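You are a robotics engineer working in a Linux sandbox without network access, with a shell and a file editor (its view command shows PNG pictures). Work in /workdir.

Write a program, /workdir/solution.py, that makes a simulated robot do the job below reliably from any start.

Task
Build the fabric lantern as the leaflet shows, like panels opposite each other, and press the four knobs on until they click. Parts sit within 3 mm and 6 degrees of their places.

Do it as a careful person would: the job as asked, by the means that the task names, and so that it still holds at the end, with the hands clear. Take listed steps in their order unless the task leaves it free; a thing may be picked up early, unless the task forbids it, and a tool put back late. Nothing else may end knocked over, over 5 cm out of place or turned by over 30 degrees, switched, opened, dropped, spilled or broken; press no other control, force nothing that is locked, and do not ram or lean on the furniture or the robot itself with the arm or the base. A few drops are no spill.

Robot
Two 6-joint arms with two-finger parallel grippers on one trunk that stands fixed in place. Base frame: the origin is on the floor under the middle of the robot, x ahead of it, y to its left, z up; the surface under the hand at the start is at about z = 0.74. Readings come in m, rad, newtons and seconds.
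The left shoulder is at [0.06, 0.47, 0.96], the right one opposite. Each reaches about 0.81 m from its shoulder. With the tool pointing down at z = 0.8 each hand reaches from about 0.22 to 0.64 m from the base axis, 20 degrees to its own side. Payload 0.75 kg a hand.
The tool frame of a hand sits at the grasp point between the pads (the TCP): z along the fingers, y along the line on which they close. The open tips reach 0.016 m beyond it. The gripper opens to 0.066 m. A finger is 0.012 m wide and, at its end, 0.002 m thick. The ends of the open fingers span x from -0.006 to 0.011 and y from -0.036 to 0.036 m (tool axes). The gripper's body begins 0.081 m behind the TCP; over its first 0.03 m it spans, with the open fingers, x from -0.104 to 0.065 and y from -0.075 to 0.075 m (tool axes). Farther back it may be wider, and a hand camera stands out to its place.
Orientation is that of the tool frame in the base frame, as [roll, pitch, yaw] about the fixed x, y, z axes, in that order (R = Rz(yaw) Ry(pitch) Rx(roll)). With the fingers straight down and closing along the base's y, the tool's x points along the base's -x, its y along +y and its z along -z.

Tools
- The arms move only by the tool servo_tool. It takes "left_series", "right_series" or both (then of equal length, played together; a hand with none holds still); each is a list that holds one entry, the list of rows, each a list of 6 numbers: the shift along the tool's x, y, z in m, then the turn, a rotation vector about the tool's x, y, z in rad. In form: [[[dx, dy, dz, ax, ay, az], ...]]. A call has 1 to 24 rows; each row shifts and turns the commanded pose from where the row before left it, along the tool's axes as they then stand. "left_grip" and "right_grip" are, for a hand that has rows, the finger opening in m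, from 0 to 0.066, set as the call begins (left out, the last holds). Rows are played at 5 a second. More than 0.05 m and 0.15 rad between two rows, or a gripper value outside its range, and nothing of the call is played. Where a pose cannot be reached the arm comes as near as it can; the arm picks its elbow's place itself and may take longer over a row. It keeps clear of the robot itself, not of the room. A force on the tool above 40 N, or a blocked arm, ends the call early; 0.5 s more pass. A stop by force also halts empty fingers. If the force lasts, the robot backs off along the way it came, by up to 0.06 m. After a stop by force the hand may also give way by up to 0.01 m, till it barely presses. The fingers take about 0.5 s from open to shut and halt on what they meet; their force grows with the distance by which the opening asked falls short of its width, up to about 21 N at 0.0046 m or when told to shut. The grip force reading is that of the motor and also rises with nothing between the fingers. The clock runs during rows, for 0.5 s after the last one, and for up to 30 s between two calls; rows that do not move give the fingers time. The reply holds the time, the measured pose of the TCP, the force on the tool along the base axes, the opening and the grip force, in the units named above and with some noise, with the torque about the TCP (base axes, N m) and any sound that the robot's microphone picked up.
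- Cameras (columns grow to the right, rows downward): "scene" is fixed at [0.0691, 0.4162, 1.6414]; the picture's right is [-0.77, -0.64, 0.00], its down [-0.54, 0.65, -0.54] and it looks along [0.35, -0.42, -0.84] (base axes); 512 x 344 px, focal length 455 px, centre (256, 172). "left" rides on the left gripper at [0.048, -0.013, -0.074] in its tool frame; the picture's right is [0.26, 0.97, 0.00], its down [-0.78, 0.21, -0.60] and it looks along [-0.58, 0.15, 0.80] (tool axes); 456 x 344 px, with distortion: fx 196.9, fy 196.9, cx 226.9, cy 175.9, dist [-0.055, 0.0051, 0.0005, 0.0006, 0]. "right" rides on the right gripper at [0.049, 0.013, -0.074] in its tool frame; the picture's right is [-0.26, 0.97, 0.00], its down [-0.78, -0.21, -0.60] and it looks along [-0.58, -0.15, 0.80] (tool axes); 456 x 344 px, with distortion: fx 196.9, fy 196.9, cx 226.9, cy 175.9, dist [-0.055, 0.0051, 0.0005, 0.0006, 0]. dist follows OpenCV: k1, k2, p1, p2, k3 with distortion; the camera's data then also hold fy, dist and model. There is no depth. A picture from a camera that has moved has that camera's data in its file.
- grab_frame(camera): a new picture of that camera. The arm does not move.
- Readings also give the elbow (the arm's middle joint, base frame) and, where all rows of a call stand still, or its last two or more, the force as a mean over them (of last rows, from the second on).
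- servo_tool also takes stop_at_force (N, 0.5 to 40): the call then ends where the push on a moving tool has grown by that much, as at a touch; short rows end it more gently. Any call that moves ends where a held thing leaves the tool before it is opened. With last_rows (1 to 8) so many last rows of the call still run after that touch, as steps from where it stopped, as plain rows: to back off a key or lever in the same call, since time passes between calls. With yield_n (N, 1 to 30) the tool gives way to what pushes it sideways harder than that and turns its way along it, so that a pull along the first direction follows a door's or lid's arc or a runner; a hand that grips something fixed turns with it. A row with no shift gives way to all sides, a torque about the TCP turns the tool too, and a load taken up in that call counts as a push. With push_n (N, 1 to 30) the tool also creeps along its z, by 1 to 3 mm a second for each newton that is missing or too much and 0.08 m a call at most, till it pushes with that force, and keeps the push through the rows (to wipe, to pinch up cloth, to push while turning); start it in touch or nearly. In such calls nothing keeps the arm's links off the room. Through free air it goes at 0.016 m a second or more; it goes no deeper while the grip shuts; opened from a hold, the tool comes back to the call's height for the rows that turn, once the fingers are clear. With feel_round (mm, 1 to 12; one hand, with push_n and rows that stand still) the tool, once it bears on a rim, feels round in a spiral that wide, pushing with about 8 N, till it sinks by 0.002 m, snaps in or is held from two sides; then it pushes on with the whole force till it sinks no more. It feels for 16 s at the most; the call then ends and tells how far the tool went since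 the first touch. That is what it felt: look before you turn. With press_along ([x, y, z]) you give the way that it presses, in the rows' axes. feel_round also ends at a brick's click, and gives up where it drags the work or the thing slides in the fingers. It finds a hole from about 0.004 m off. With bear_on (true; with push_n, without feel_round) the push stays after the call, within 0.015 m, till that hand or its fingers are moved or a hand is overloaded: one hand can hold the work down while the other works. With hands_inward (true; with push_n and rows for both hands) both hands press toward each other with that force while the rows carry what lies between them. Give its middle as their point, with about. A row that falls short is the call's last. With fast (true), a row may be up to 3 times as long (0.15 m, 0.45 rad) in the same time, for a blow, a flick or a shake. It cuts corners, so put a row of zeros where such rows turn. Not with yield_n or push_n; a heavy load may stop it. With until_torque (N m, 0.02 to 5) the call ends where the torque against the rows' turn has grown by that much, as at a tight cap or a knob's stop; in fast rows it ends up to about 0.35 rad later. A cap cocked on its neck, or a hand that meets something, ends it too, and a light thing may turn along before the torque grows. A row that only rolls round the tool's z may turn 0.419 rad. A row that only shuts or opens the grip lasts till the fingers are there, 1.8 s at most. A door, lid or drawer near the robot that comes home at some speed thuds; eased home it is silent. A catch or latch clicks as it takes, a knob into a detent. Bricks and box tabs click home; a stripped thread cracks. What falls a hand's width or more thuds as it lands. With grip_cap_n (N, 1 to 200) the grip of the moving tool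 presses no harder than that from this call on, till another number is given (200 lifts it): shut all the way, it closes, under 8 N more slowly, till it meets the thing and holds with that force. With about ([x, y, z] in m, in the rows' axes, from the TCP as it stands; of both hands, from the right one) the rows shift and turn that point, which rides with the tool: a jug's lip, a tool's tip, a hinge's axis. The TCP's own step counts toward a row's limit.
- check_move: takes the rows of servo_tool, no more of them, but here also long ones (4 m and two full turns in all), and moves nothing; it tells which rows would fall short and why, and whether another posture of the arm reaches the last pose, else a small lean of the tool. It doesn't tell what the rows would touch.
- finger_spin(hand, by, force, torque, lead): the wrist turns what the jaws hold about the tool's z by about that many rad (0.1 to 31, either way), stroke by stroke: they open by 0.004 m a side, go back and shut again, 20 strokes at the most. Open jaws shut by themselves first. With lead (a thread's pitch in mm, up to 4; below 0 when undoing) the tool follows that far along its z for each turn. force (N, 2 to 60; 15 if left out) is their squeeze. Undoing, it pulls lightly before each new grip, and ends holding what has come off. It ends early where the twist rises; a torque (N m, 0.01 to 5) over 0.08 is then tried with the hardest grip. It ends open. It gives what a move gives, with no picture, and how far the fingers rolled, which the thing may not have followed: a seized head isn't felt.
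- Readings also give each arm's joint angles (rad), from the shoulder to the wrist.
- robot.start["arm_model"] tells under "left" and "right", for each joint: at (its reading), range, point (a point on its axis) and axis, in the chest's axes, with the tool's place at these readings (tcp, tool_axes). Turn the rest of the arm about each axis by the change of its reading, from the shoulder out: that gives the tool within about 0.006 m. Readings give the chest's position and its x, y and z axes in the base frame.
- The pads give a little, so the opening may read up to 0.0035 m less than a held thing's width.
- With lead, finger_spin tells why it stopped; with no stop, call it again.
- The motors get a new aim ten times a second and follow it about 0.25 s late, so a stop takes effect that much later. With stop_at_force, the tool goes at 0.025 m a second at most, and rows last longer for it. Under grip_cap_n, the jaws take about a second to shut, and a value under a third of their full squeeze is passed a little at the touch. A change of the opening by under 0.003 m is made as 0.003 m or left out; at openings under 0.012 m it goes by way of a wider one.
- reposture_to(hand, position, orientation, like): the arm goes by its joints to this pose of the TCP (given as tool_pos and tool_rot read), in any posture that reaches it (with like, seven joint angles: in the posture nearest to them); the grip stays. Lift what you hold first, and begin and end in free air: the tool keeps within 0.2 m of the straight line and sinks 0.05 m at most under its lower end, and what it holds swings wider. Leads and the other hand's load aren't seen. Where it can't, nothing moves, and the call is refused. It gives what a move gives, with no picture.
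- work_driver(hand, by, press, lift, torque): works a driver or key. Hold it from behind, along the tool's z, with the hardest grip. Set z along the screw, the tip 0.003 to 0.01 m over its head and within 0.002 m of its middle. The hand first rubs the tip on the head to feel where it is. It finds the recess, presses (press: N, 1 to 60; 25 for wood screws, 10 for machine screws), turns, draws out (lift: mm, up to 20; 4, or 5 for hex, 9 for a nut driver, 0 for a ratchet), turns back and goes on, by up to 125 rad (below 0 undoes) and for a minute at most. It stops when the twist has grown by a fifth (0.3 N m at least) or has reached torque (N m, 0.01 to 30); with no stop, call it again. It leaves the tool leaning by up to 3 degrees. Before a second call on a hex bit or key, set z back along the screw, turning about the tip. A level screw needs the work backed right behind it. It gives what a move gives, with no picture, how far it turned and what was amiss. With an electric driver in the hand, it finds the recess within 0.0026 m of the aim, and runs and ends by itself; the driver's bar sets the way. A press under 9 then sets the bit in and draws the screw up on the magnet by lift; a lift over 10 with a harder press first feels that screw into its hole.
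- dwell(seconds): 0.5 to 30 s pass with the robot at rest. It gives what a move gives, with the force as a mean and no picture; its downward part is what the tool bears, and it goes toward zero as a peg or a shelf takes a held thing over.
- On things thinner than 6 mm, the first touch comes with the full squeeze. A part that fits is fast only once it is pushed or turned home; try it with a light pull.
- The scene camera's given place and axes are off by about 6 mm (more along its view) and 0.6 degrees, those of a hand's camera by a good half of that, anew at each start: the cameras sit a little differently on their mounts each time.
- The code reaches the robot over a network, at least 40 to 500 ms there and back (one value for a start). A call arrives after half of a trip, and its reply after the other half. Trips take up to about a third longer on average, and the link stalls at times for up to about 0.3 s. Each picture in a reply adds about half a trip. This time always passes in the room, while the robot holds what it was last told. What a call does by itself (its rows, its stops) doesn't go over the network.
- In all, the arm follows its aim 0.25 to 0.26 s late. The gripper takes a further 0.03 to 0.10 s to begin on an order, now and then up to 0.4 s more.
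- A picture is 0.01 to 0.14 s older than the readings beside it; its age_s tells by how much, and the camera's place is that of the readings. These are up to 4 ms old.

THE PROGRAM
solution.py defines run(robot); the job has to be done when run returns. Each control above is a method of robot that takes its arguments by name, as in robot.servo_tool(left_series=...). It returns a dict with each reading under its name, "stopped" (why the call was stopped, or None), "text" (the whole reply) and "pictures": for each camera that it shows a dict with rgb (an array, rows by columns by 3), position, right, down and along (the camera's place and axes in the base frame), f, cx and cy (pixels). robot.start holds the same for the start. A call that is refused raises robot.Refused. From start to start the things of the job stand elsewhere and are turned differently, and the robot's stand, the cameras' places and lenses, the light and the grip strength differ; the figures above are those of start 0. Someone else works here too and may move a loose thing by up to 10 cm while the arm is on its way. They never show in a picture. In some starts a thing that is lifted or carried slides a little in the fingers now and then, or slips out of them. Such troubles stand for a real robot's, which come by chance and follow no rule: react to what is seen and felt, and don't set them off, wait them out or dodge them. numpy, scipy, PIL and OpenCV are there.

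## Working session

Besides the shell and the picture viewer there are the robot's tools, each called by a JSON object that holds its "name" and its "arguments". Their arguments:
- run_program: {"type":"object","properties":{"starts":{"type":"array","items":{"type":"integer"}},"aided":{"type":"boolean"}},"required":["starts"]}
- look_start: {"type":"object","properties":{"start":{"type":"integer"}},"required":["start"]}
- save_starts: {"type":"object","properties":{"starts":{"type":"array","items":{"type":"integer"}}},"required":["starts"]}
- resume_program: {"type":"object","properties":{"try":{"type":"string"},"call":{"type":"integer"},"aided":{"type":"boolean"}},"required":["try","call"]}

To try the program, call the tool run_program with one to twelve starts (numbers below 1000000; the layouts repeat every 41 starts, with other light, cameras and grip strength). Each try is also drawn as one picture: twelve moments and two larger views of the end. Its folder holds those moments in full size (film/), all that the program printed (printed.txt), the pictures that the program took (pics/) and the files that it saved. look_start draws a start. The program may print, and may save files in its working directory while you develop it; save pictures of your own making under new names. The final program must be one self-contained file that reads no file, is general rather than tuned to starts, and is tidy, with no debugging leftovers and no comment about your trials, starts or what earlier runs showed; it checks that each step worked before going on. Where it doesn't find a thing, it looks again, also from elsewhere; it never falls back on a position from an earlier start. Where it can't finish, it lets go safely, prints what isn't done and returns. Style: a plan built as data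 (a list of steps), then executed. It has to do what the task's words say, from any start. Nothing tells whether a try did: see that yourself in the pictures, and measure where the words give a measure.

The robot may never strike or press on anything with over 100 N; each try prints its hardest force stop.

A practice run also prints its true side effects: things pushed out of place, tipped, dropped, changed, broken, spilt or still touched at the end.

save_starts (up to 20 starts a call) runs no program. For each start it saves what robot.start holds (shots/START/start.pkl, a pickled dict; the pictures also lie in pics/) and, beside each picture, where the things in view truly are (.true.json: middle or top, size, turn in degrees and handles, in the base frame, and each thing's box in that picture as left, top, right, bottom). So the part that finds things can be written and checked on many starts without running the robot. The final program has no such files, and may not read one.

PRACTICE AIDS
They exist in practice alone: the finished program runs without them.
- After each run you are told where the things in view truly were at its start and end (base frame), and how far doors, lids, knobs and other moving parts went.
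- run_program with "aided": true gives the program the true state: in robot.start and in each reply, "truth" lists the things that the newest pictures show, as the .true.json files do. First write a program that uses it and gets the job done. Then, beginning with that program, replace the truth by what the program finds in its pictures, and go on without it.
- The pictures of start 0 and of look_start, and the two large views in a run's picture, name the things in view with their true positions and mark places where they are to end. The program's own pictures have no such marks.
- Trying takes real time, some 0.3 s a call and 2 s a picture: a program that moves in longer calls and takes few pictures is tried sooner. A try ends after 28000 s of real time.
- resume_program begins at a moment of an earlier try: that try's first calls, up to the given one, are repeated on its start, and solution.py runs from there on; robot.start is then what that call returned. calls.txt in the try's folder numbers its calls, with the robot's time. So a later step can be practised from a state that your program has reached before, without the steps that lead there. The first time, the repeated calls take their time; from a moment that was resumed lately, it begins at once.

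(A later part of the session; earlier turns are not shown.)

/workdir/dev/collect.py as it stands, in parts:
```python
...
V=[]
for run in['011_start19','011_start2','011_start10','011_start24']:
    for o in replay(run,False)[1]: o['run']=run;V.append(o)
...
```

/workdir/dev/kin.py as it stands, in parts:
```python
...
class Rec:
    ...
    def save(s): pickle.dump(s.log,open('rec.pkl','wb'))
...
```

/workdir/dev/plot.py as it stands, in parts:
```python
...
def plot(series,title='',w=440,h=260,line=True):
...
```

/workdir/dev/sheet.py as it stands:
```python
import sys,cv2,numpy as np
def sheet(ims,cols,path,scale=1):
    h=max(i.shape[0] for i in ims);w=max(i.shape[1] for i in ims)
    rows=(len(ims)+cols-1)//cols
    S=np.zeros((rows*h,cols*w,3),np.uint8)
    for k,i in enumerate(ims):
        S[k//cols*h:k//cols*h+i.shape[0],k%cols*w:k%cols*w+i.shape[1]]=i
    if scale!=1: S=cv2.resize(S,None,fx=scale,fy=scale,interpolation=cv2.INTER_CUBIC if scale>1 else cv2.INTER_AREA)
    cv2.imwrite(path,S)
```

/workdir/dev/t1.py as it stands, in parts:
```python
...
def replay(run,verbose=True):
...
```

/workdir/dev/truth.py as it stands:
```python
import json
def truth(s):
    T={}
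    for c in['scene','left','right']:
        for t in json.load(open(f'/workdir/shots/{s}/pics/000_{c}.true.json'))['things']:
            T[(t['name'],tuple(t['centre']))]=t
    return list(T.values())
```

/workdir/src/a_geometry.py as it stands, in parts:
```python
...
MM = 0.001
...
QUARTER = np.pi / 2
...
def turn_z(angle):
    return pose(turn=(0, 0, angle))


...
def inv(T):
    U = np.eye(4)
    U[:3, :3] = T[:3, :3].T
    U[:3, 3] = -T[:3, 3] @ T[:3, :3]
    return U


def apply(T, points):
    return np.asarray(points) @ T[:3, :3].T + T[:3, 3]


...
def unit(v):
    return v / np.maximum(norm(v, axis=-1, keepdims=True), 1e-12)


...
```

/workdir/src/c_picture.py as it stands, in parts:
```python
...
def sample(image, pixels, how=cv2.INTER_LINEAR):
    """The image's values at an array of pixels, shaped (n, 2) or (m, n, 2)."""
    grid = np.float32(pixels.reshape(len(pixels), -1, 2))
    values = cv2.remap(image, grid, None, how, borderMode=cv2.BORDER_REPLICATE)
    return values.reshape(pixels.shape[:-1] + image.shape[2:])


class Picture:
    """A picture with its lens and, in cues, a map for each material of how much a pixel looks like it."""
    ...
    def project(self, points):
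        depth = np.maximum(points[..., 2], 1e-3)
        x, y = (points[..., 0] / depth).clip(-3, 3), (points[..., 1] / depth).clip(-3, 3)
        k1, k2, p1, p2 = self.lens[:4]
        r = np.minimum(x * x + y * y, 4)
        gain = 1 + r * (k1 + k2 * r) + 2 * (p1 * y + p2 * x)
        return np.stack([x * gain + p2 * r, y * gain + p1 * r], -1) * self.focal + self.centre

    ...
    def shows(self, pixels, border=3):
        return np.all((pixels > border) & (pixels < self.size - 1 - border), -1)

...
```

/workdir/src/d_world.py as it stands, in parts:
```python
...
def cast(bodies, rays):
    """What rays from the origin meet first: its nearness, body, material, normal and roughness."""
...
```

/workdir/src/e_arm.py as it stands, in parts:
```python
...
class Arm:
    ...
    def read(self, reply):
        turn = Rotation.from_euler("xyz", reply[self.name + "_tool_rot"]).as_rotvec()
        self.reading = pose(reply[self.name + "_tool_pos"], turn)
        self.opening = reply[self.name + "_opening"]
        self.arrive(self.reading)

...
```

```bash
cd /workdir; cat dev/ld.py dev/tools.py dev/t1.py; cat solution.py | tail -150
```

```text
import glob
for _f in sorted(glob.glob('/workdir/src/*.py'))+['/workdir/dev/tools.py']: exec(compile(open(_f).read(),_f,'exec'))
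from sheet import sheet
from truth import truth
# dev helpers, exec'd after the sources
import pickle,sys,time,glob,os
sys.path.insert(0,'/workdir/dev')
np.set_printoptions(suppress=True,linewidth=200,precision=2)
def NAMES(): return {'lantern base':BASE,'brass candle cup':CUP,'battery candle':CANDLE,'grooved post':POST,'red lantern panel':RED_PANEL,'cream lantern panel':CREAM_PANEL,'lantern top frame':TOP,'red knob':KNOB,'post block':POST_RACK,'panel block':PANEL_RACK,'leaflet':LEAFLET}
def from_truth(w,T):
    N=NAMES();g=lambda *k:[t for t in T if N[t['name']] in k]
    for t in g(BASE,CUP,CANDLE,TOP,KNOB):
        k=N[t['name']];w.add(k,None,on_table(*t['centre'][:2],np.radians(t['yaw'])),spread(.4,.1,.001,.008*(k.folds>0)))
    for t in g(LEAFLET): w.leaflet=Body(LEAFLET,on_table(*t['centre'][:2],np.radians(t['yaw'])))
    for rk,ks in((POST_RACK,(POST,)),(PANEL_RACK,(RED_PANEL,CREAM_PANEL))):
        ts=sorted(g(*ks),key=lambda t:-t['centre'][1]);c=np.array([t['centre'][:2] for t in ts])
        if len(c)<2: continue
        d=c[-1]-c[0];r=w.add(rk,None,on_table(*(g(rk)[0]['centre'][:2] if g(rk) else c.mean(0)),np.arctan2(d[1],d[0])),spread(1.5,.1,.001,.008))
        for t in ts:
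            k=N[t['name']];P=on_table(*t['centre'][:2],np.radians(t['yaw']))@up(.024 if k is POST else .006)
            x=w.add(k,r,inv(r.pose)@P,spread(1,.3,.004,.02))
            if k is not POST: x.loosen([0,0,0,.05,0,0],P@up(.07))
_fit=Matcher.fit;FITS=[]
def fit(s,X,S):
    m=_fit(s,X,S)
    if m: o,f=s.last;FITS.append((s.kind,m,o,f,s.picture.project(apply(m.pose,o.points))))
    return m
Matcher.fit=fit
def overlay(rgb,fits,s=2,text=True):
    im=cv2.resize((255*(rgb[...,::-1]/255.)**.75).astype('u1'),None,fx=s,fy=s,interpolation=cv2.INTER_CUBIC)
    for k,m,o,f,px in fits:
        for u,ok,mat in zip(px,f,o.materials):
            cv2.circle(im,tuple(int(round(x)) for x in((u+.5)*s-.5)),1 if s>1.9 else 0,((255,255,0) if mat==LIGHT else (0,255,0)) if ok else (255,0,255),-1)
        if text: cv2.putText(im,'%s %.2f'%(k.name[:5],m.quality),tuple(int(x) for x in px.mean(0)*s),0,.45,(0,255,255))
    return im
class Stub:
    def __init__(s,start): s.start=start
exec(open('/workdir/dev/ld.py').read())
def replay(run,verbose=True):
    L=pickle.load(open(f'/workdir/runs/{run}/rec.pkl','rb'));w=World();r=Stub(L[0][2]);A={h:Arm(r,w,h) for h in('left','right')}
    from_truth(w,truth(int(run.split('start')[1])%41));out=[]
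    for n,k,o in L:
        if n=='note': continue
        if 't' in o:
            for a in A.values(): a.read(o)
        for h,d in (o.get('pictures') or {}).items():
            if h=='scene': continue
            FITS.clear();t=time.time();p=A[h].see(d)
            out.append(dict(rgb=d['rgb'],data=d,fits=list(FITS),bodies=w.matcher(A[h],p,None).others,cam=A[h].camera.pose,ok=[t.seen==w.looks for t in w.things]))
            if verbose: print(len(out)-1,h,'%.2fs'%(time.time()-t),' '.join('%s:%.2f'%(f[0].name[:4],f[1].quality) for f in FITS))
    return w,out
if __name__=='__main__':
    w,out=replay(sys.argv[1])
    for a in w.arms: print(a.links.errors*1e3,twist_of(a.flange.local)*1e3)
    sheet([overlay(out[int(i)]['rgb'],out[int(i)]['fits']) for i in sys.argv[2:]],2,'/workdir/v/a.png')


def nudge(twist):
    return pose(twist[:3], twist[3:])


def twist_of(T):
    """The inverse of nudge."""
    if np.trace(T) > 3.9999:
        turn = np.array([T[2, 1] - T[1, 2], T[0, 2] - T[2, 0], T[1, 0] - T[0, 1]]) / 2
    else:
        turn = cv2.Rodrigues(T[:3, :3])[0].ravel()
    return np.concatenate([T[:3, 3], turn])


def inv(T):
    U = np.eye(4)
    U[:3, :3] = T[:3, :3].T
    U[:3, 3] = -T[:3, 3] @ T[:3, :3]
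    return U


def apply(T, points):
    return np.asarray(points) @ T[:3, :3].T + T[:3, 3]


def adjoint(T):
    """Carries a twist from the frame T into the frame that T is given in."""
    x, y, z = T[:3, 3]
    A = np.zeros((6, 6))
    A[:3, :3] = A[3:, 3:] = T[:3, :3]
    A[:3, 3:] = np.array([[0, -z, y], [z, 0, -x], [-y, x, 0]]) @ T[:3, :3]
    return A


def unit(v):
    return v / np.maximum(norm(v, axis=-1, keepdims=True), 1e-12)


def between(A, B, share):
    return A @ nudge(share * twist_of(inv(A) @ B))


def heading(T):
    return np.arctan2(T[1, 0] - T[0, 1], T[0, 0] + T[1, 1])


def tilt(T):
    return np.arccos(np.clip(T[2, 2], -1, 1))


def on_table(x, y, yaw=0.0):
    return pose((x, y, TABLE), (0, 0, yaw))


# -------------------------------------------------------------------------------------------- kinematics

UPPER_ARM, FOREARM, HAND, ELBOW_BEND = 0.30586, 0.3, 0.1998, 0.19598
WRIST_REACH = 0.594
JOINT_LOW = np.array([-2.2, -1.7, 0.2, -2.9, -1.7, -2.95])
JOINT_HIGH = np.array([2.2, 1.18, 2.7, 2.9, 2.13, 2.95])
TOOL_DOWN = turn_y(np.pi)


def shoulder(side):
    """side is +1 for the left arm and -1 for the right."""
    return np.array([0.06, 0.47 * side, 0.96])


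def arm_frames(side, q, stretch=(0, 0)):
    """The poses of the forearm (at the elbow) and of the tool."""
    upper = pose(shoulder(side), (0, 0, -side * q[0])) @ turn_y(q[1] + ELBOW_BEND)
    fore = upper @ pose((0, 0, UPPER_ARM + stretch[0]), (0, q[2] - ELBOW_BEND, 0))
    wrist = fore @ pose((0, 0, FOREARM + stretch[1]), (0, 0, -side * q[3])) @ turn_y(q[4])
    return fore, wrist @ pose((0, 0, HAND), (0, 0, -side * q[5]))


def forward(side, q):
    return arm_frames(side, q)[1]


def inverse(side, T, slack=0.0):
    """The joint angles for a tool pose, or None; slack (0 to 1) gives up the margin to the limits."""
    wrist = T[:3, 3] - HAND * T[:3, 2] - shoulder(side)
    span = norm(wrist)
    if not 0.15 < span < WRIST_REACH + 0.009 * slack:
        return None
    swing = np.arctan2(wrist[1], wrist[0])
    lean = np.arccos(wrist[2] / span) - np.arccos((UPPER_ARM**2 + span**2 - FOREARM**2) / (2 * UPPER_ARM * span))
    bend = np.arccos((span**2 - UPPER_ARM**2 - FOREARM**2) / (2 * UPPER_ARM * FOREARM))
    M = turn_y(-lean - bend) @ turn_z(-swing) @ T
    q = np.array([-side * swing, lean - ELBOW_BEND, bend + ELBOW_BEND, -side * np.arctan2(M[1, 2], M[0, 2]),
                  tilt(M), -side * np.arctan2(M[2, 1], -M[2, 0])])
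    inside = np.all(q > JOINT_LOW - 0.06 * slack) and np.all(q < JOINT_HIGH + 0.06 * slack)
    return q if inside else None


def derivative(function, x):
    """The twists, in its own frame, by which the pose function(x) moves with each entry of x."""
    back = inv(function(x))
    return np.array([twist_of(back @ function(x + step)) for step in 1e-6 * np.eye(len(x))]).T * 1e6


def gravity_load(side, q):
    """Roughly the torque of the arm's own weight on each joint."""
    pitch = q[1] + q[2]
    hand = 0.7 * (np.sin(pitch) * np.cos(q[4]) + np.cos(pitch) * np.sin(q[4]) * np.cos(q[3]))
    elbow = 3.3 * np.sin(pitch) + hand
    roll = -0.7 * np.sin(pitch) * np.sin(q[4]) * np.sin(q[3])
    wrist = 0.7 * (np.cos(pitch) * np.sin(q[4]) + np.sin(pitch) * np.cos(q[4]) * np.cos(q[3]))
    return np.array([0, 6.0 * np.sin(q[1] + ELBOW_BEND) + elbow, elbow, roll, wrist, 0])

import pickle,sys
def read(o,h,side):
    q=np.delete(o[h+'_joint angles'],2);T=pose(o[h+'_tool_pos'],Rotation.from_euler('xyz',o[h+'_tool_rot']).as_rotvec())
    J=derivative(lambda x:forward(side,x),q);w=1/np.repeat([.0002,.002],3)
    return q+np.linalg.lstsq(np.vstack([J*w[:,None],np.eye(6)/.0007]),np.r_[twist_of(inv(forward(side,q))@T)*w,np.zeros(6)],rcond=None)[0]
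def run(r):
    sys.stdout=open('log.txt','w');np.set_printoptions(suppress=True,linewidth=200,precision=1)
    rng=np.random.default_rng(1);D=[];S={'left':1,'right':-1};cmd={};q={}
    def lag(side,q):
        g=gravity_load(side,q)
        return np.array([5.5,-3,-2,3-20*g[3],2.5,6])*1e-3,np.array([-5.5,-4*g[1],-18,-3-20*g[3],-2.5,-6])*1e-3
    def play(W,**k):
        for h in W:
            rows=[]
            for qq in W[h]:
                T=forward(S[h],qq);rows.append([float(x) for x in twist_of(inv(cmd[h])@T)]);cmd[h]=T
            k[h+'_series']=[rows]
        return r.servo_tool(**k)
    h='right';sd=-1
    def rep(qq):
        T=forward(sd,qq);cmd[h]=T
        return r.reposture_to(hand=h,position=T[:3,3].tolist(),orientation=Rotation.from_matrix(T[:3,:3]).as_euler('xyz').tolist())
    T=pose(shoulder(sd)*[1,1,0],(0,0,-.25))@pose((.47,0,1.04))@TOOL_DOWN@turn_z(.3)
    q0=read(rep(inverse(sd,T)),h,sd);mid=np.array([0,-19,-10.5,0,-1,1])*1e-3
    play({h:[q0+mid]})
    e=np.eye(6)
    for mode,k in[('stop',dict(stop_at_force=30.)),('yield',dict(yield_n=30.)),('fast',dict(fast=True)),('torque',dict(until_torque=4.)),('still',{}),('slow',{}),('nohold',{})]:
        X=[];c=q0+mid
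        for i in range(10):
            c0=c;c=q0+mid+.015*e[4]*(-1)**i+e[4]*rng.normal()*.003
            W=[c,c,c] if k else [c]*12 if mode=='still' else [c] if mode=='nohold' else list(np.linspace(c0,c,16)[1:])
            try: o=play({h:W},**k)
            except r.Refused as x: print(x);break
            qn=read(o,h,sd);X.append((qn-c+mid)*1e3);q2=read(r.dwell(seconds=.5),h,sd)
            print(mode,(qn-c+mid)*1e3,((q2-qn)*1e3)[3:5],o['t'],o['stopped'])
        print('==',mode,np.mean(X,0),np.std(X,0));rep(q0+mid)
    print(r.check_move(right_series=[[[0,0,.01,0,0,0]]])['text'])
    sys.stdout.flush()
```

View /workdir/start0/pics/000_scene.png

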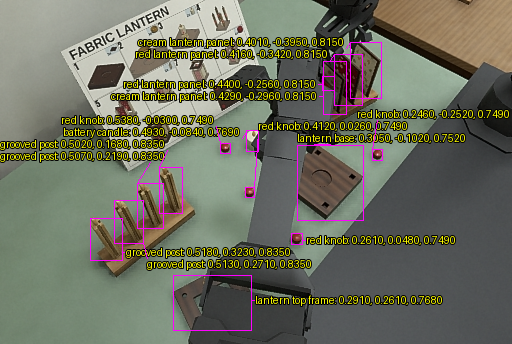

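View /workdir/start0/pics/000_left.png

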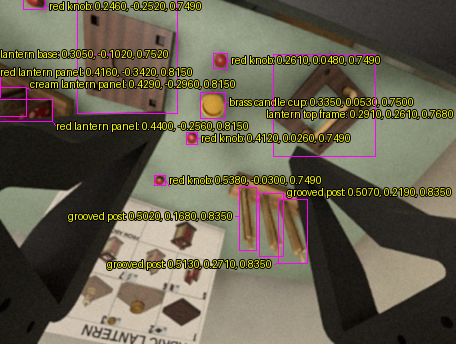

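View /workdir/start0/pics/000_right.png

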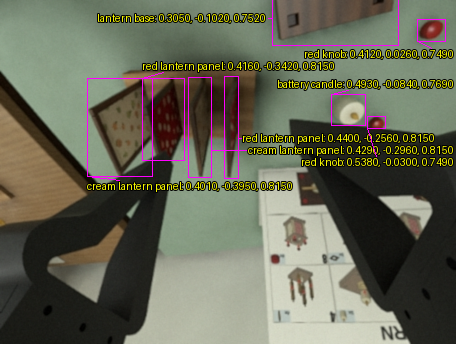

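```bash
cd /workdir; cat dev/truth.py dev/sheet.py dev/plot.py; ls v shots/0 shots/0/pics; cat shots/0/pics/*scene.true.json | head -60; sed -n 1,80p dev/kin.py
```

```text
import json
def truth(s):
    T={}
    for c in['scene','left','right']:
        for t in json.load(open(f'/workdir/shots/{s}/pics/000_{c}.true.json'))['things']:
            T[(t['name'],tuple(t['centre']))]=t
    return list(T.values())
import sys,cv2,numpy as np
def sheet(ims,cols,path,scale=1):
    h=max(i.shape[0] for i in ims);w=max(i.shape[1] for i in ims)
    rows=(len(ims)+cols-1)//cols
    S=np.zeros((rows*h,cols*w,3),np.uint8)
    for k,i in enumerate(ims):
        S[k//cols*h:k//cols*h+i.shape[0],k%cols*w:k%cols*w+i.shape[1]]=i
    if scale!=1: S=cv2.resize(S,None,fx=scale,fy=scale,interpolation=cv2.INTER_CUBIC if scale>1 else cv2.INTER_AREA)
    cv2.imwrite(path,S)
import cv2,numpy as np
COL=[(200,0,0),(0,0,220),(0,150,0),(200,0,200),(0,160,200),(0,0,0),(200,200,0)]
def plot(series,title='',w=440,h=260,line=True):
    im=np.full((h,w,3),255,'u1');X=np.concatenate([s[0] for s in series]);Y=np.concatenate([s[1] for s in series])
    x0,x1,y0,y1=X.min(),X.max()+1e-9,Y.min(),Y.max()+1e-9
    P=lambda x,y:(int(40+(x-x0)/(x1-x0)*(w-50)),int(h-20-(y-y0)/(y1-y0)*(h-40)))
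    for t in np.linspace(0,1,5):
        y=y0+t*(y1-y0);x=x0+t*(x1-x0);cv2.line(im,P(x0,y),P(x1,y),(225,)*3);cv2.putText(im,'%.3g'%y,(0,P(x0,y)[1]),0,.35,(0,0,0));cv2.putText(im,'%.3g'%x,(P(x,y0)[0]-15,h-5),0,.35,(0,0,0))
    for s,c in zip(series,COL*9):
        p=[P(*a) for a in zip(*s)]
        if line: cv2.polylines(im,[np.array(p)],False,c)
        for a in p: cv2.circle(im,a,2,c,-1)
    cv2.putText(im,title,(50,14),0,.45,(0,0,0));return im
shots/0:
pics
start.pkl

shots/0/pics:
000_left.json
000_left.png
000_left.true.json
000_right.json
000_right.png
000_right.true.json
000_scene.json
000_scene.png
000_scene.true.json

v:
a.png
b.png
c.png
lay.png
sc0.png
sc1.png
sc2.png
sc3.png
{"time_s": 0.0, "things": [{"name": "lantern base", "centre": [0.305, -0.102, 0.752], "size": [0.136, 0.136, 0.024], "yaw": -2.0, "tilt": 0, "foot_top_z": [0.74, 0.764], "box": [297, 145, 363, 220]}, {"name": "brass candle cup", "centre": [0.335, 0.053, 0.75], "size": [0.044, 0.044, 0.02], "yaw": 78.0, "tilt": 0, "foot_top_z": [0.74, 0.76]}, {"name": "battery candle", "centre": [0.493, -0.084, 0.769], "size": [0.036, 0.036, 0.059], "yaw": 92.0, "tilt": 0, "foot_top_z": [0.74, 0.799], "box": [246, 130, 258, 151]}, {"name": "grooved post", "centre": [0.518, 0.323, 0.835], "size": [0.018, 0.018, 0.175], "yaw": 174.0, "tilt": 0, "foot_top_z": [0.748, 0.923], "box": [90, 218, 122, 260]}, {"name": "red lantern panel", "centre": [0.44, -0.256, 0.815], "size": [0.09, 0.005, 0.139], "yaw": -16.0, "tilt": 3, "foot_top_z": [0.746, 0.885], "box": [322, 76, 334, 90]}, {"name": "grooved post", "centre": [0.513, 0.271, 0.835], "size": [0.018, 0.018, 0.175], "yaw": 84.0, "tilt": 0, "foot_top_z": [0.748, 0.923], "box": [114, 200, 143, 243]}, {"name": "cream lantern panel", "centre": [0.429, -0.296, 0.815],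 "size": [0.09, 0.005, 0.139], "yaw": -16.0, "tilt": 3, "foot_top_z": [0.746, 0.885], "box": [323, 61, 346, 114]}, {"name": "grooved post", "centre": [0.507, 0.219, 0.835], "size": [0.018, 0.018, 0.175], "yaw": 84.0, "tilt": 0, "foot_top_z": [0.748, 0.923], "box": [137, 183, 163, 228]}, {"name": "red lantern panel", "centre": [0.416, -0.342, 0.815], "size": [0.09, 0.005, 0.139], "yaw": -16.0, "tilt": 3, "foot_top_z": [0.746, 0.885], "box": [334, 54, 362, 105]}, {"name": "grooved post", "centre": [0.502, 0.168, 0.835], "size": [0.018, 0.018, 0.175], "yaw": 174.0, "tilt": 0, "foot_top_z": [0.748, 0.923], "box": [159, 167, 182, 213]}, {"name": "cream lantern panel", "centre": [0.401, -0.395, 0.815], "size": [0.09, 0.005, 0.139], "yaw": -16.0, "tilt": 3, "foot_top_z": [0.746, 0.885], "box": [350, 42, 381, 98]}, {"name": "lantern top frame", "centre": [0.291, 0.261, 0.768], "size": [0.136, 0.136, 0.056], "yaw": -20.0, "tilt": 0, "foot_top_z": [0.74, 0.796], "box": [173, 275, 251, 330]}, {"name": "red knob", "centre": [0.261, 0.048, 0.749], "size": [0.022, 0.022, 0.018], "yaw": -30.0, "tilt": 0, "foot_top_z": [0.74, 0.758], "box": [291, 233, 302, 244]}, {"name": "red knob", "centre": [0.412, 0.026, 0.749], "size": [0.022, 0.022, 0.018], "yaw": -135.0, "tilt": 0, "foot_top_z": [0.74, 0.758], "box": [245, 187, 254, 197]}, {"name": "red knob", "centre": [0.538, -0.03, 0.749], "size": [0.022, 0.022, 0.018], "yaw": -31.0, "tilt": 0, "foot_top_z": [0.74, 0.758], "box": [220, 143, 230, 153]}, {"name": "red knob", "centre": [0.246, -0.252, 0.749], "size": [0.022, 0.022, 0.018], "yaw": -173.0, "tilt": 0, "foot_top_z": [0.74, 0.758], "box": [372, 149, 382, 160]}]}import numpy as np, time, pickle, sys
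from scipy.spatial.transform import Rotation as Ro
def rot(v): return Ro.from_rotvec(v).as_matrix()
def rotvec(R): return Ro.from_matrix(R).as_rotvec()
def Rx(a): return rot([a,0,0])
def Ry(a): return rot([0,a,0])
def Rz(a): return rot([0,0,a])
def TT(R=np.eye(3),p=(0,0,0)):
    T=np.eye(4);T[:3,:3]=R;T[:3,3]=p;return T
inv=np.linalg.inv
L1,L2,L3,BEND=0.30586,0.3,0.1998,0.19598
SIDE={'left':1,'right':-1}
def fk(h,q):
    s=-SIDE[h]
    R=Rz(s*q[0])@Ry(q[1]);p=np.array([.06,.47*SIDE[h],.96])+R@[L1*np.sin(BEND),0,L1*np.cos(BEND)]
    R=R@Ry(q[2]-np.pi/2);p=p+R@[L2,0,0]
    R=R@Rx(s*q[3])@Ry(q[4])@Rx(s*q[5]);p=p+R@[L3,0,0]
    return TT(R@Ry(np.pi/2),p)
def ik(h,T):
    s=-SIDE[h];w=T[:3,3]-L3*T[:3,2]-[.06,.47*SIDE[h],.96]
    az=np.arctan2(w[1],w[0]);r=np.hypot(w[0],w[1]);d=np.linalg.norm(w)
    if d>L1+L2-.004: return None
    a=np.arctan2(r,w[2])-np.arccos((L1**2+d*d-L2**2)/(2*L1*d));q1=a-BEND
    q2=np.pi-np.arccos((L1**2+L2**2-d*d)/(2*L1*L2))+BEND
    M=(Rz(az)@Ry(q1+q2-np.pi/2)).T@T[:3,:3]@Ry(-np.pi/2)
    return np.array([s*az,q1,q2,s*np.arctan2(M[1,0],-M[2,0]),np.arccos(M[0,0]),s*np.arctan2(M[0,1],M[0,2])])
def pose(r,h): return TT(Ro.from_euler('xyz',r[h+'_tool_rot']).as_matrix(),r[h+'_tool_pos'])
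def joints(r,h): return np.delete(r[h+'_joint angles'],2)
DOWN=np.diag([-1.,1,-1])
class Rec:
    def __init__(s,robot): s.r=robot;s.log=[('start',{},robot.start)];s.start=robot.start;s.Refused=robot.Refused
    def __getattr__(s,n):
        def f(**k):
            o=getattr(s.r,n)(**k);s.log.append((n,k,o));return o
        return f
    def note(s,**k): s.log.append(('note',k,None))
    def save(s): pickle.dump(s.log,open('rec.pkl','wb'))
class A:
    def __init__(s,robot,h):
        s.r=robot;s.h=h;s.T=pose(robot.start,h);s.o=robot.start
        pic=robot.start['pictures'][h]
        s.cam=inv(s.T)@TT(rot(rotvec(np.array([pic['right'],pic['down'],pic['along']]).T)),pic['position'])
    def go(s,T,step=.03,hold=1,**k):
        q=ik(s.h,T)
        if q is None or q[4]>2.17 or abs(q[5])>3.0: print('unreach',T[:3,3],q);return None
        rv=rotvec(s.T[:3,:3].T@T[:3,:3]);d=T[:3,3]-s.T[:3,3]
        n=int(max(np.linalg.norm(d)/step,np.linalg.norm(rv)/.13))+1
        rows=[];Rc=s.T[:3,:3]
        for i in range(n):
            rows.append([*(Rc.T@d/n),*(rv/n)]);Rc=Rc@rot(rv/n)
        rows=[[float(x) for x in r] for r in rows]+[[0.]*6]*hold
        while rows:
            o=s.r.servo_tool(**{s.h+'_series':[rows[:24]]},**k);rows=rows[24:]
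        s.T=T.copy();s.o=o;s.r.note(h=s.h,cmd=s.T)
        M=pose(o,s.h)
        print('go',s.h,T[:3,3].round(4),'err',((M[:3,3]-T[:3,3])*1000).round(1),'dq',((ik(s.h,M)-q)*1000).round(1),'F',o[s.h+'_wrist_force'],o['stopped'],o['t'])
        return o
    def snap(s): return s.r.grab_frame(camera=s.h)
def run(robot):
    sys.stdout=open('log.txt','w');np.set_printoptions(suppress=True,linewidth=200)
    r=Rec(robot)
    try: main(r)
    finally: r.save();sys.stdout.flush()
def jac(h,q):
    T=fk(h,q);return np.array([np.r_[(U-T)[:3,3],rotvec(U[:3,:3]@T[:3,:3].T)]/1e-6 for U in(fk(h,q+1e-6*e) for e in np.eye(6))]).T
```

View /workdir/v/lay.png

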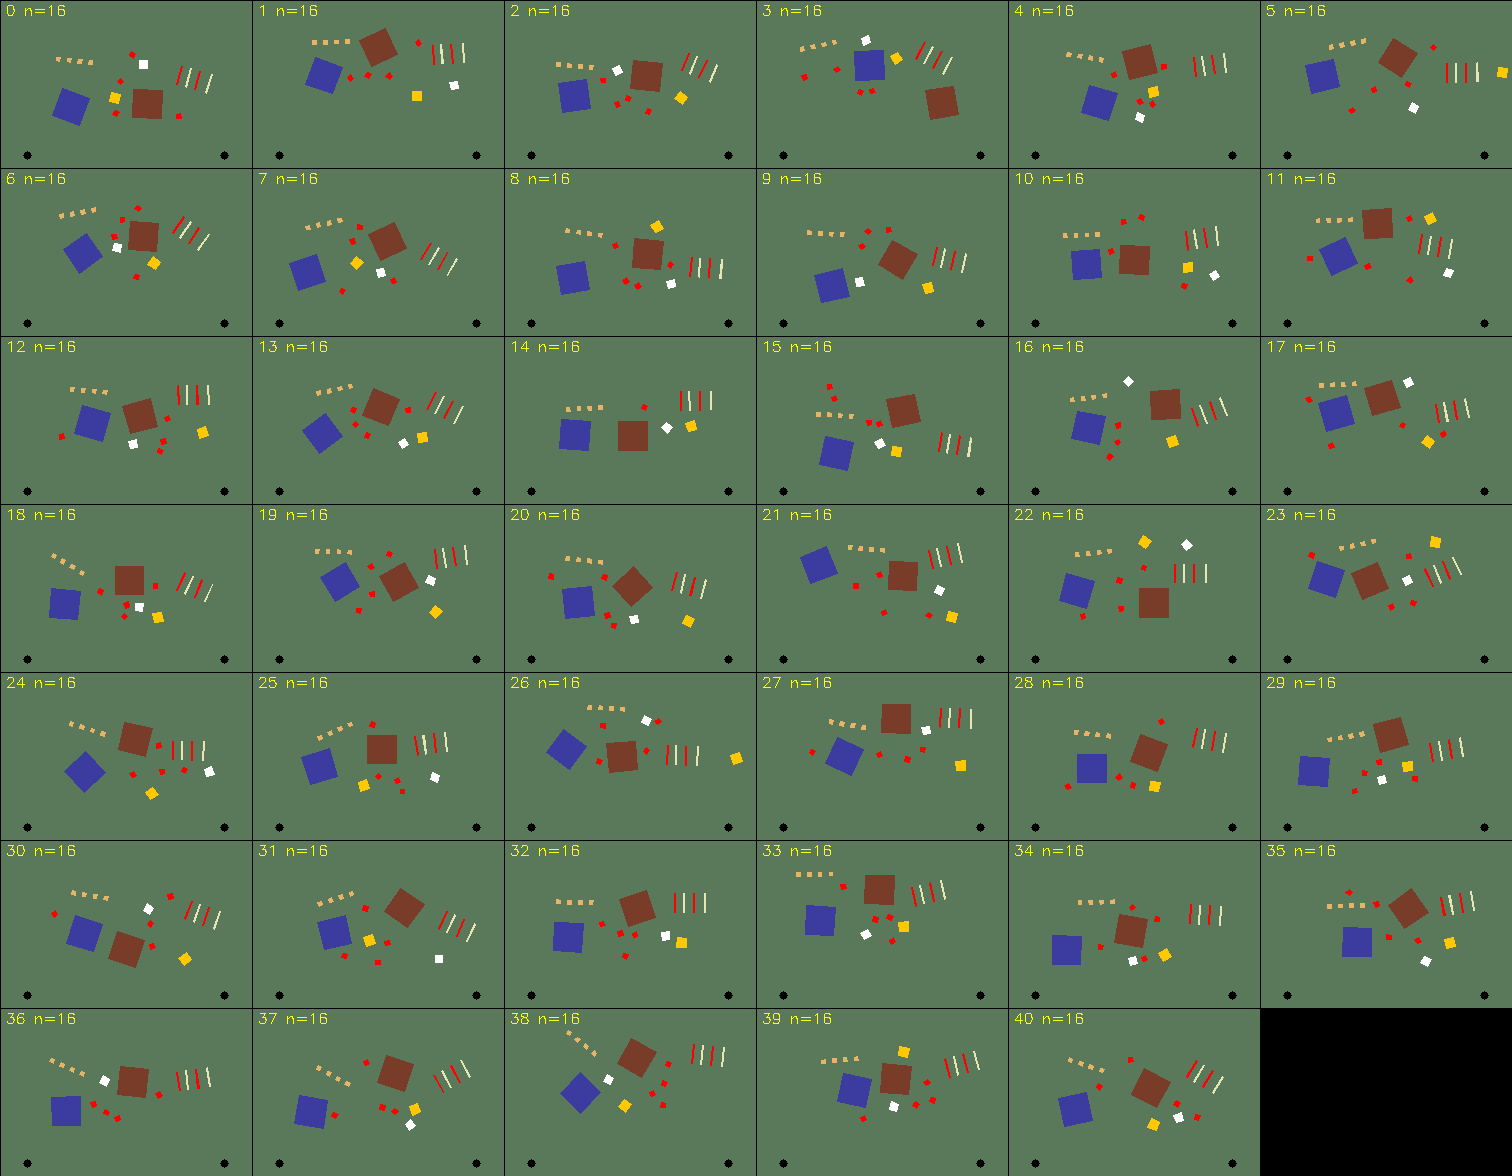

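```bash
cd /workdir; OMP_NUM_THREADS=1 python dev/t1.py 011_start2 4 8 12 16 | tail -40; python - <<'E'
import sys;sys.path.insert(0,'dev')
from truth import truth
import numpy as np
for s in range(41):
    T=truth(s);o=''
    for t in T:
        n=t['name'];c=t['centre']
        if n in('lantern base','brass candle cup','battery candle','lantern top frame','red knob'):
            dl=np.hypot(c[0]-.06,c[1]-.47);dr=np.hypot(c[0]-.06,c[1]+.47)
            if n=='lantern base':o+=' B(%.2f,%.2f,%d)'%(c[0],c[1],t['yaw']%90)
            if n=='lantern top frame':o+=' T(%.2f,%.2f)'%(c[0],c[1])
            if n!='red knob':o+=' %s %.2f/%.2f'%(n.split()[-1][:3],dl,dr)
            else: o+=' k%.2f'%min(dl,dr)
    print(s,o)
E
```

```text
0 right 0.21s fing:0.64 pane:0.93 base:0.96 red :0.77 crea:0.18 crea:0.17 post:1.00 top :1.00 crea:0.76 cand:0.30 cand:0.80 cup:0.65 cup:0.65 knob:1.00 knob:1.00 knob:1.00 knob:1.00
1 left 0.16s fing:0.65 top :0.86 post:0.97 post:0.90 post:0.81 base:1.00 post:0.81 cand:0.97 cup:0.78 knob:1.00 knob:1.00 knob:1.00 knob:1.00
2 left 0.11s fing:0.65 top :0.86 post:0.90 post:0.86 post:0.81 post:0.80 knob:1.00
3 right 0.15s fing:0.53 pane:0.98 crea:0.31 crea:0.25 red :0.82 crea:0.87 red :0.82 cup:0.64 cup:0.60 knob:1.00 knob:1.00
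4 left 0.12s fing:0.66 post:0.74 post:0.75 post:0.88 post:1.00 post:1.00 top :1.00 cand:0.69 knob:1.00
5 left 0.08s fing:0.66 post:0.87 post:0.35 post:1.00 top :0.90
6 left 0.18s fing:0.63 post:0.71 post:0.89 post:1.00 post:0.93 post:0.98 top :0.78 base:0.83 pane:0.96 red :0.58 red :0.44 crea:0.77 red :0.44 red :0.89 crea:0.31 crea:0.47 cand:0.94 knob:1.00 cup:0.78
7 left 0.10s fing:0.61 post:0.72 post:0.76 post:0.79 post:0.89 post:0.99 top :1.00 cand:0.81 knob:1.00
8 left 0.09s fing:0.65 post:0.67 post:0.69 post:0.50 post:0.87 post:1.00 top :1.00
9 left 0.21s fing:0.66 post:0.56 post:0.67 post:0.63 post:0.70 post:0.98 post:1.00 post:0.95 top :0.94 base:0.84 pane:0.97 red :0.57 red :0.44 crea:0.73 red :0.47 red :0.80 crea:0.40 crea:0.43 cand:1.00 knob:1.00 cup:0.60 cup:0.67 knob:1.00
10 left 0.15s fing:0.66 base:0.65 base:0.67 pane:0.96 red :0.86 knob:0.59 knob:0.71 knob:0.95 knob:0.96 cup:0.97
11 left 0.11s fing:0.66 top :0.88 post:0.95 post:0.82 post:0.96 cand:0.80 knob:0.75 knob:0.96
12 left 0.10s fing:0.61 base:0.68 base:0.76 knob:0.96 knob:1.00 knob:1.00
13 left 0.14s fing:0.66 top :0.79 base:0.55 base:0.58 knob:0.88 knob:0.96 cup:0.94 knob:1.00
14 left 0.13s fing:0.66 top :0.92 post:0.69 post:0.79 post:0.87 post:1.00 post:0.80 post:0.96 base:0.72 cand:0.91 knob:1.00
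15 left 0.13s fing:0.60 post:0.88 post:0.83 post:1.00 post:0.93 base:0.90 pane:0.92 red :0.69 red :0.76 cand:0.94 knob:1.00 knob:1.00 knob:1.00 knob:1.00
16 right 0.13s fing:0.61 pane:0.98 red :0.71 base:0.63 base:0.64 cup:0.95
17 right 0.10s fing:0.65 pane:1.00 base:0.85 cup:0.82 top :0.99 knob:1.00 knob:1.00 knob:1.00 knob:1.00
18 right 0.13s fing:0.66 base:0.83 pane:0.98 red :0.41 red :0.56 crea:0.82 red :0.84 crea:0.83 cup:0.92
19 right 0.12s fing:0.66 pane:0.98 crea:1.00 base:0.64 base:0.64 red :0.65 red :0.52 cup:0.95 cand:0.66
20 right 0.13s fing:0.64 crea:0.91 pane:0.55 pane:0.95 red :0.87 crea:0.99 base:0.00 base:0.77
21 right 0.19s fing:0.64 crea:0.60 crea:0.87 pane:0.98 red :0.89 crea:0.97 red :0.89 base:0.69 base:0.96 post:0.85 post:0.42 post:0.59 top :0.99 cand:0.78 knob:1.00
22 right 0.11s fing:0.65 pane:0.97 red :0.93 crea:0.92 crea:0.77
23 right 0.11s fing:0.63 pane:0.97 red :0.74 crea:0.81 crea:0.82 red :0.92 base:0.34 base:0.69
24 right 0.14s fing:0.64 pane:0.97 red :0.81 crea:0.92 red :0.89 base:0.74 post:0.92 post:0.80 top :0.96 cup:0.23 cup:0.92 cand:0.83 knob:0.88
25 right 0.09s fing:0.65 pane:0.96 crea:0.85 red :0.81 red :0.87 crea:0.93
26 right 0.15s fing:0.65 base:0.69 base:0.67 top :0.91 post:0.95 post:0.98 post:0.93 cand:0.90 knob:0.68 knob:0.68 knob:0.75 knob:1.00 knob:1.00
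27 right 0.08s fing:0.58 base:1.00 knob:0.81
28 right 0.12s fing:0.63 base:0.66 base:0.66 pane:0.99 red :0.70 crea:0.45 crea:0.10 knob:0.85 cup:0.96
29 right 0.11s fing:0.65 base:0.81 top :0.98 post:1.00 cup:0.56 cup:0.51 knob:0.71 cand:0.93 knob:1.00 knob:0.94 knob:0.95
30 right 0.12s fing:0.64 base:0.98 pane:1.00 red :0.67 red :0.74 knob:0.55 knob:0.80
31 right 0.11s fing:0.65 base:0.93 post:0.87 post:0.75 top :0.99 cand:0.79 knob:1.00 knob:1.00 knob:1.00
32 right 0.11s fing:0.61 base:0.99 pane:1.00 red :0.67 red :0.78 crea:0.82
33 right 0.08s fing:0.63 base:0.78 pane:1.00 cup:0.81
34 right 0.10s fing:0.65 pane:0.97 crea:0.73 red :0.84 base:0.98 red :0.75 crea:0.91 cand:0.81
35 right 0.12s fing:0.66 pane:1.00 base:0.97 red :0.96 crea:0.86 red :0.93 crea:0.67 top :0.98 cand:0.66 cand:0.66 knob:1.00 knob:0.94 knob:1.00
[ 10.03  -5.67  -0.75 -31.65  27.94 -30.57   2.57  -1.09  -1.72   2.16  -3.23   0.     0.     0.12   0.28   0.78   0.43   0.    -0.93   1.24] [-0.06  0.08  0.36  1.95  1.58 -0.  ]
[  9.68  -1.13   0.46 -23.01  -4.51  21.17  -1.38  -0.25   2.12  -2.17   6.23   0.     0.    -0.64  -0.05  -2.94   2.45   0.     1.32   1.55] [0.55 0.08 0.62 0.99 1.06 0.  ]
0  B(0.30,-0.10,88) bas 0.62/0.44 cup 0.50/0.59 can 0.70/0.58 T(0.29,0.26) fra 0.31/0.77 k0.47 k0.57 k0.65 k0.29
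1  B(0.57,-0.00,25) bas 0.70/0.69 cup 0.71/0.40 can 0.90/0.35 T(0.44,0.26) fra 0.44/0.82 k0.57 k0.56 k0.60 k0.50
2  B(0.44,-0.08,84) bas 0.67/0.54 cup 0.77/0.36 can 0.57/0.67 T(0.34,0.27) fra 0.35/0.79 k0.43 k0.54 k0.48 k0.50
3  B(0.31,-0.29,9) bas 0.80/0.31 cup 0.71/0.61 can 0.67/0.77 T(0.49,0.06) fra 0.59/0.68 k0.48 k0.52 k0.47 k0.39
4  B(0.51,-0.03,14) bas 0.67/0.63 cup 0.64/0.48 can 0.53/0.48 T(0.31,0.17) fra 0.39/0.68 k0.51 k0.45 k0.53 k0.54
5  B(0.52,-0.06,57) bas 0.70/0.62 cup 1.10/0.40 can 0.64/0.41 T(0.44,0.30) fra 0.41/0.86 k0.52 k0.50 k0.37 k0.57
6  B(0.47,-0.08,86) bas 0.69/0.57 cup 0.67/0.44 can 0.56/0.63 T(0.39,0.20) fra 0.43/0.75 k0.47 k0.58 k0.67 k0.68
7  B(0.45,-0.05,25) bas 0.65/0.58 cup 0.47/0.64 can 0.54/0.51 T(0.30,0.34) fra 0.28/0.84 k0.45 k0.52 k0.34 k0.60
8  B(0.39,-0.08,85) bas 0.64/0.51 cup 0.75/0.57 can 0.69/0.33 T(0.28,0.27) fra 0.29/0.77 k0.39 k0.47 k0.49 k0.54
9  B(0.36,-0.07,59) bas 0.62/0.50 cup 0.71/0.30 can 0.41/0.61 T(0.24,0.24) fra 0.29/0.73 k0.52 k0.59 k0.63
10  B(0.36,-0.00,88) bas 0.56/0.56 cup 0.77/0.34 can 0.88/0.24 T(0.34,0.23) fra 0.37/0.75 k0.50 k0.29 k0.66 k0.64
11  B(0.53,0.04,3) bas 0.64/0.70 cup 0.84/0.56 can 0.80/0.30 T(0.38,0.23) fra 0.40/0.77 k0.47 k0.61 k0.33 k0.41
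12  B(0.42,-0.07,16) bas 0.65/0.54 cup 0.88/0.30 can 0.55/0.49 T(0.38,0.16) fra 0.45/0.71 k0.31 k0.44 k0.38 k0.36
13  B(0.46,-0.01,68) bas 0.63/0.61 cup 0.73/0.37 can 0.63/0.42 T(0.34,0.27) fra 0.34/0.78 k0.52 k0.48 k0.51 k0.50
14  B(0.33,-0.01,0) bas 0.55/0.53 cup 0.82/0.36 can 0.71/0.42 T(0.33,0.26) fra 0.34/0.78 k0.57
15  B(0.44,-0.10,12) bas 0.69/0.53 cup 0.57/0.44 can 0.51/0.53 T(0.24,0.21) fra 0.31/0.71 k0.52 k0.56 k0.55 k0.50
16  B(0.47,-0.15,3) bas 0.74/0.52 cup 0.69/0.37 can 0.69/0.72 T(0.36,0.22) fra 0.39/0.75 k0.50 k0.46 k0.39
17  B(0.50,0.02,17) bas 0.63/0.66 cup 0.71/0.36 can 0.78/0.63 T(0.43,0.24) fra 0.44/0.80 k0.45 k0.50 k0.30 k0.34
18  B(0.43,-0.02,0) bas 0.61/0.59 cup 0.65/0.38 can 0.59/0.48 T(0.32,0.29) fra 0.32/0.81 k0.51 k0.53 k0.47 k0.48
19  B(0.43,-0.10,29) bas 0.68/0.52 cup 0.78/0.30 can 0.81/0.43 T(0.43,0.18) fra 0.47/0.75 k0.44 k0.62 k0.54 k0.65
20  B(0.41,-0.01,43) bas 0.59/0.57 cup 0.77/0.26 can 0.53/0.49 T(0.33,0.25) fra 0.35/0.77 k0.42 k0.52 k0.42 k0.41
21  B(0.46,-0.10,88) bas 0.69/0.54 cup 0.83/0.24 can 0.81/0.38 T(0.51,0.30) fra 0.48/0.89 k0.51 k0.61 k0.32 k0.49
22  B(0.33,-0.10,0) bas 0.63/0.46 cup 0.76/0.70 can 0.90/0.59 T(0.39,0.27) fra 0.38/0.81 k0.31 k0.61 k0.55 k0.47
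23  B(0.43,0.08,23) bas 0.54/0.66 cup 0.90/0.61 can 0.69/0.53 T(0.44,0.28) fra 0.42/0.84 k0.43 k0.61 k0.51 k0.51
24  B(0.48,-0.04,77) bas 0.66/0.60 cup 0.61/0.38 can 0.91/0.27 T(0.32,0.20) fra 0.38/0.72 k0.50 k0.33 k0.50 k0.40
25  B(0.43,-0.02,0) bas 0.61/0.58 cup 0.45/0.57 can 0.78/0.31 T(0.35,0.28) fra 0.35/0.80 k0.44 k0.39 k0.66 k0.53
26  B(0.40,0.04,5) bas 0.55/0.61 cup 1.03/0.33 can 0.75/0.64 T(0.43,0.30) fra 0.41/0.86 k0.59 k0.61 k0.45 k0.53
27  B(0.58,-0.07,89) bas 0.75/0.65 cup 0.89/0.31 can 0.82/0.53 T(0.40,0.18) fra 0.45/0.73 k0.48 k0.57 k0.38 k0.46
28  B(0.41,-0.07,69) bas 0.65/0.53 cup 0.60/0.42 T(0.34,0.20) fra 0.39/0.73 k0.47 k0.51 k0.25 k0.61
29  B(0.50,-0.02,15) bas 0.66/0.63 cup 0.64/0.47 can 0.50/0.54 T(0.33,0.34) fra 0.30/0.85 k0.41 k0.54 k0.45 k0.36
30  B(0.28,-0.00,71) bas 0.52/0.52 cup 0.77/0.25 can 0.71/0.55 T(0.35,0.20) fra 0.40/0.73 k0.49 k0.42 k0.41 k0.54
31  B(0.48,-0.12,55) bas 0.73/0.54 cup 0.50/0.57 can 0.78/0.25 T(0.36,0.21) fra 0.40/0.74 k0.58 k0.49 k0.36 k0.49
32  B(0.47,-0.04,18) bas 0.65/0.60 cup 0.76/0.34 can 0.70/0.41 T(0.34,0.29) fra 0.33/0.81 k0.48 k0.52 k0.53 k0.48
33  B(0.56,0.01,88) bas 0.68/0.70 cup 0.66/0.49 can 0.49/0.62 T(0.42,0.29) fra 0.40/0.84 k0.57 k0.49 k0.59 k0.57
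34  B(0.36,0.02,80) bas 0.55/0.57 cup 0.65/0.38 can 0.49/0.50 T(0.28,0.32) fra 0.26/0.82 k0.45 k0.51 k0.39 k0.62
35  B(0.47,-0.11,35) bas 0.71/0.55 cup 0.81/0.30 can 0.68/0.32 T(0.31,0.14) fra 0.42/0.66 k0.53 k0.61 k0.41 k0.57
36  B(0.45,-0.03,84) bas 0.63/0.58 can 0.54/0.69 T(0.31,0.28) fra 0.31/0.80 k0.45 k0.45 k0.42 k0.48
37  B(0.49,-0.08,71) bas 0.70/0.58 cup 0.70/0.39 can 0.65/0.36 T(0.30,0.32) fra 0.29/0.82 k0.52 k0.35 k0.46 k0.64
38  B(0.56,-0.03,60) bas 0.71/0.67 cup 0.52/0.56 can 0.54/0.70 T(0.40,0.24) fra 0.41/0.78 k0.55 k0.49 k0.42 k0.49
39  B(0.46,-0.07,85) bas 0.67/0.57 cup 0.78/0.64 can 0.59/0.49 T(0.41,0.13) fra 0.48/0.70 k0.44 k0.38 k0.41 k0.46
40  B(0.42,-0.08,62) bas 0.66/0.53 cup 0.59/0.42 can 0.72/0.34 T(0.32,0.28) fra 0.32/0.79 k0.39 k0.47 k0.67 k0.28
```

```bash
cd /workdir; cat dev/collect.py; cat > dev/groove.py <<'E'
exec(open('/workdir/dev/t1.py').read().split("if __name__")[0])
R=[]
for run in ['011_start2','011_start10','011_start19','011_start24']:
    w,out=replay(run,False)
    for o in out:
        p=Picture(o['data'],np.array([135,152,130]))
        for i,(k,X) in enumerate(o['bodies']):
            if k is POST and o['ok'][i]:
                for f in range(4):
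                    F=X@turn_z(f*QUARTER);ys=np.arange(-6,6.1,1.5)
                    P=apply(F,np.array([[9.2,y,z] for z in range(15,136,8) for y in ys])*MM)
                    px=p.project(P);ok=(p.shows(px)&(cast(o['bodies'],P)[0]<1.0)).reshape(-1,len(ys)).all(1)
                    if ok.sum()<5: continue
                    e=inv(F)[:3,3];az=np.degrees(np.arctan2(e[1],e[0]-.009))
                    q=px.reshape(-1,len(ys),2)[ok];d=unit(q[-1,4]-q[0,4]);wd=abs((q[:,-1]-q[:,0])@[d[1],-d[0]]).mean()
                    L=sample(p.cues[LIGHT],q).mean(0)
                    R.append((f<2,az,wd,ok.sum(),*L))
R=np.array(R);np.save('/tmp/g.npy',R)
from plot import plot
L=R[:,4:];g=R[:,0]>0
c=(L[:,0]+L[:,1]+L[:,-1]+L[:,-2])/4-L[:,3:6].mean(1)
c2=np.minimum(L[:,:3].max(1),L[:,-3:].max(1))-L[:,3:6].min(1)
c3=abs(L[:,2:7]-np.linspace(L[:,0],L[:,-1],9).T[:,2:7]).max(1)
m=R[:,2]>6
sheet([plot([(x[s&mm],y[s&mm]) for s in(g,~g)],t,line=False) for x,mm in((R[:,2],R[:,2]>0),(R[:,1],m)) for y,t in((c,'c'),(c2,'c2'),(c3,'c3'))],3,'/workdir/v/a.png')
E
OMP_NUM_THREADS=1 python dev/groove.py
```

```text
from t1 import *
V=[]
for run in['011_start19','011_start2','011_start10','011_start24']:
    for o in replay(run,False)[1]: o['run']=run;V.append(o)
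for s in range(43):
    o=pickle.load(open(f'/workdir/shots/{s}/start.pkl','rb'));w=World();A={h:Arm(Stub(o),w,h) for h in('left','right')};from_truth(w,truth(s))
    for h in A:
        d=o['pictures'][h];A[h].see(d);FITS.clear();p=A[h].see(d)
        V.append(dict(run=s,rgb=d['rgb'],data=d,fits=list(FITS),bodies=w.matcher(A[h],p,None).others,cam=A[h].camera.pose,ok=[t.seen==w.looks for t in w.things]))
    print(s,[(a.links.errors[:6]*1e3).round() for a in A.values()],sum(t.seen>0 for t in w.things),len(w.things))
pickle.dump(V,open('/tmp/views.pkl','wb'))
```

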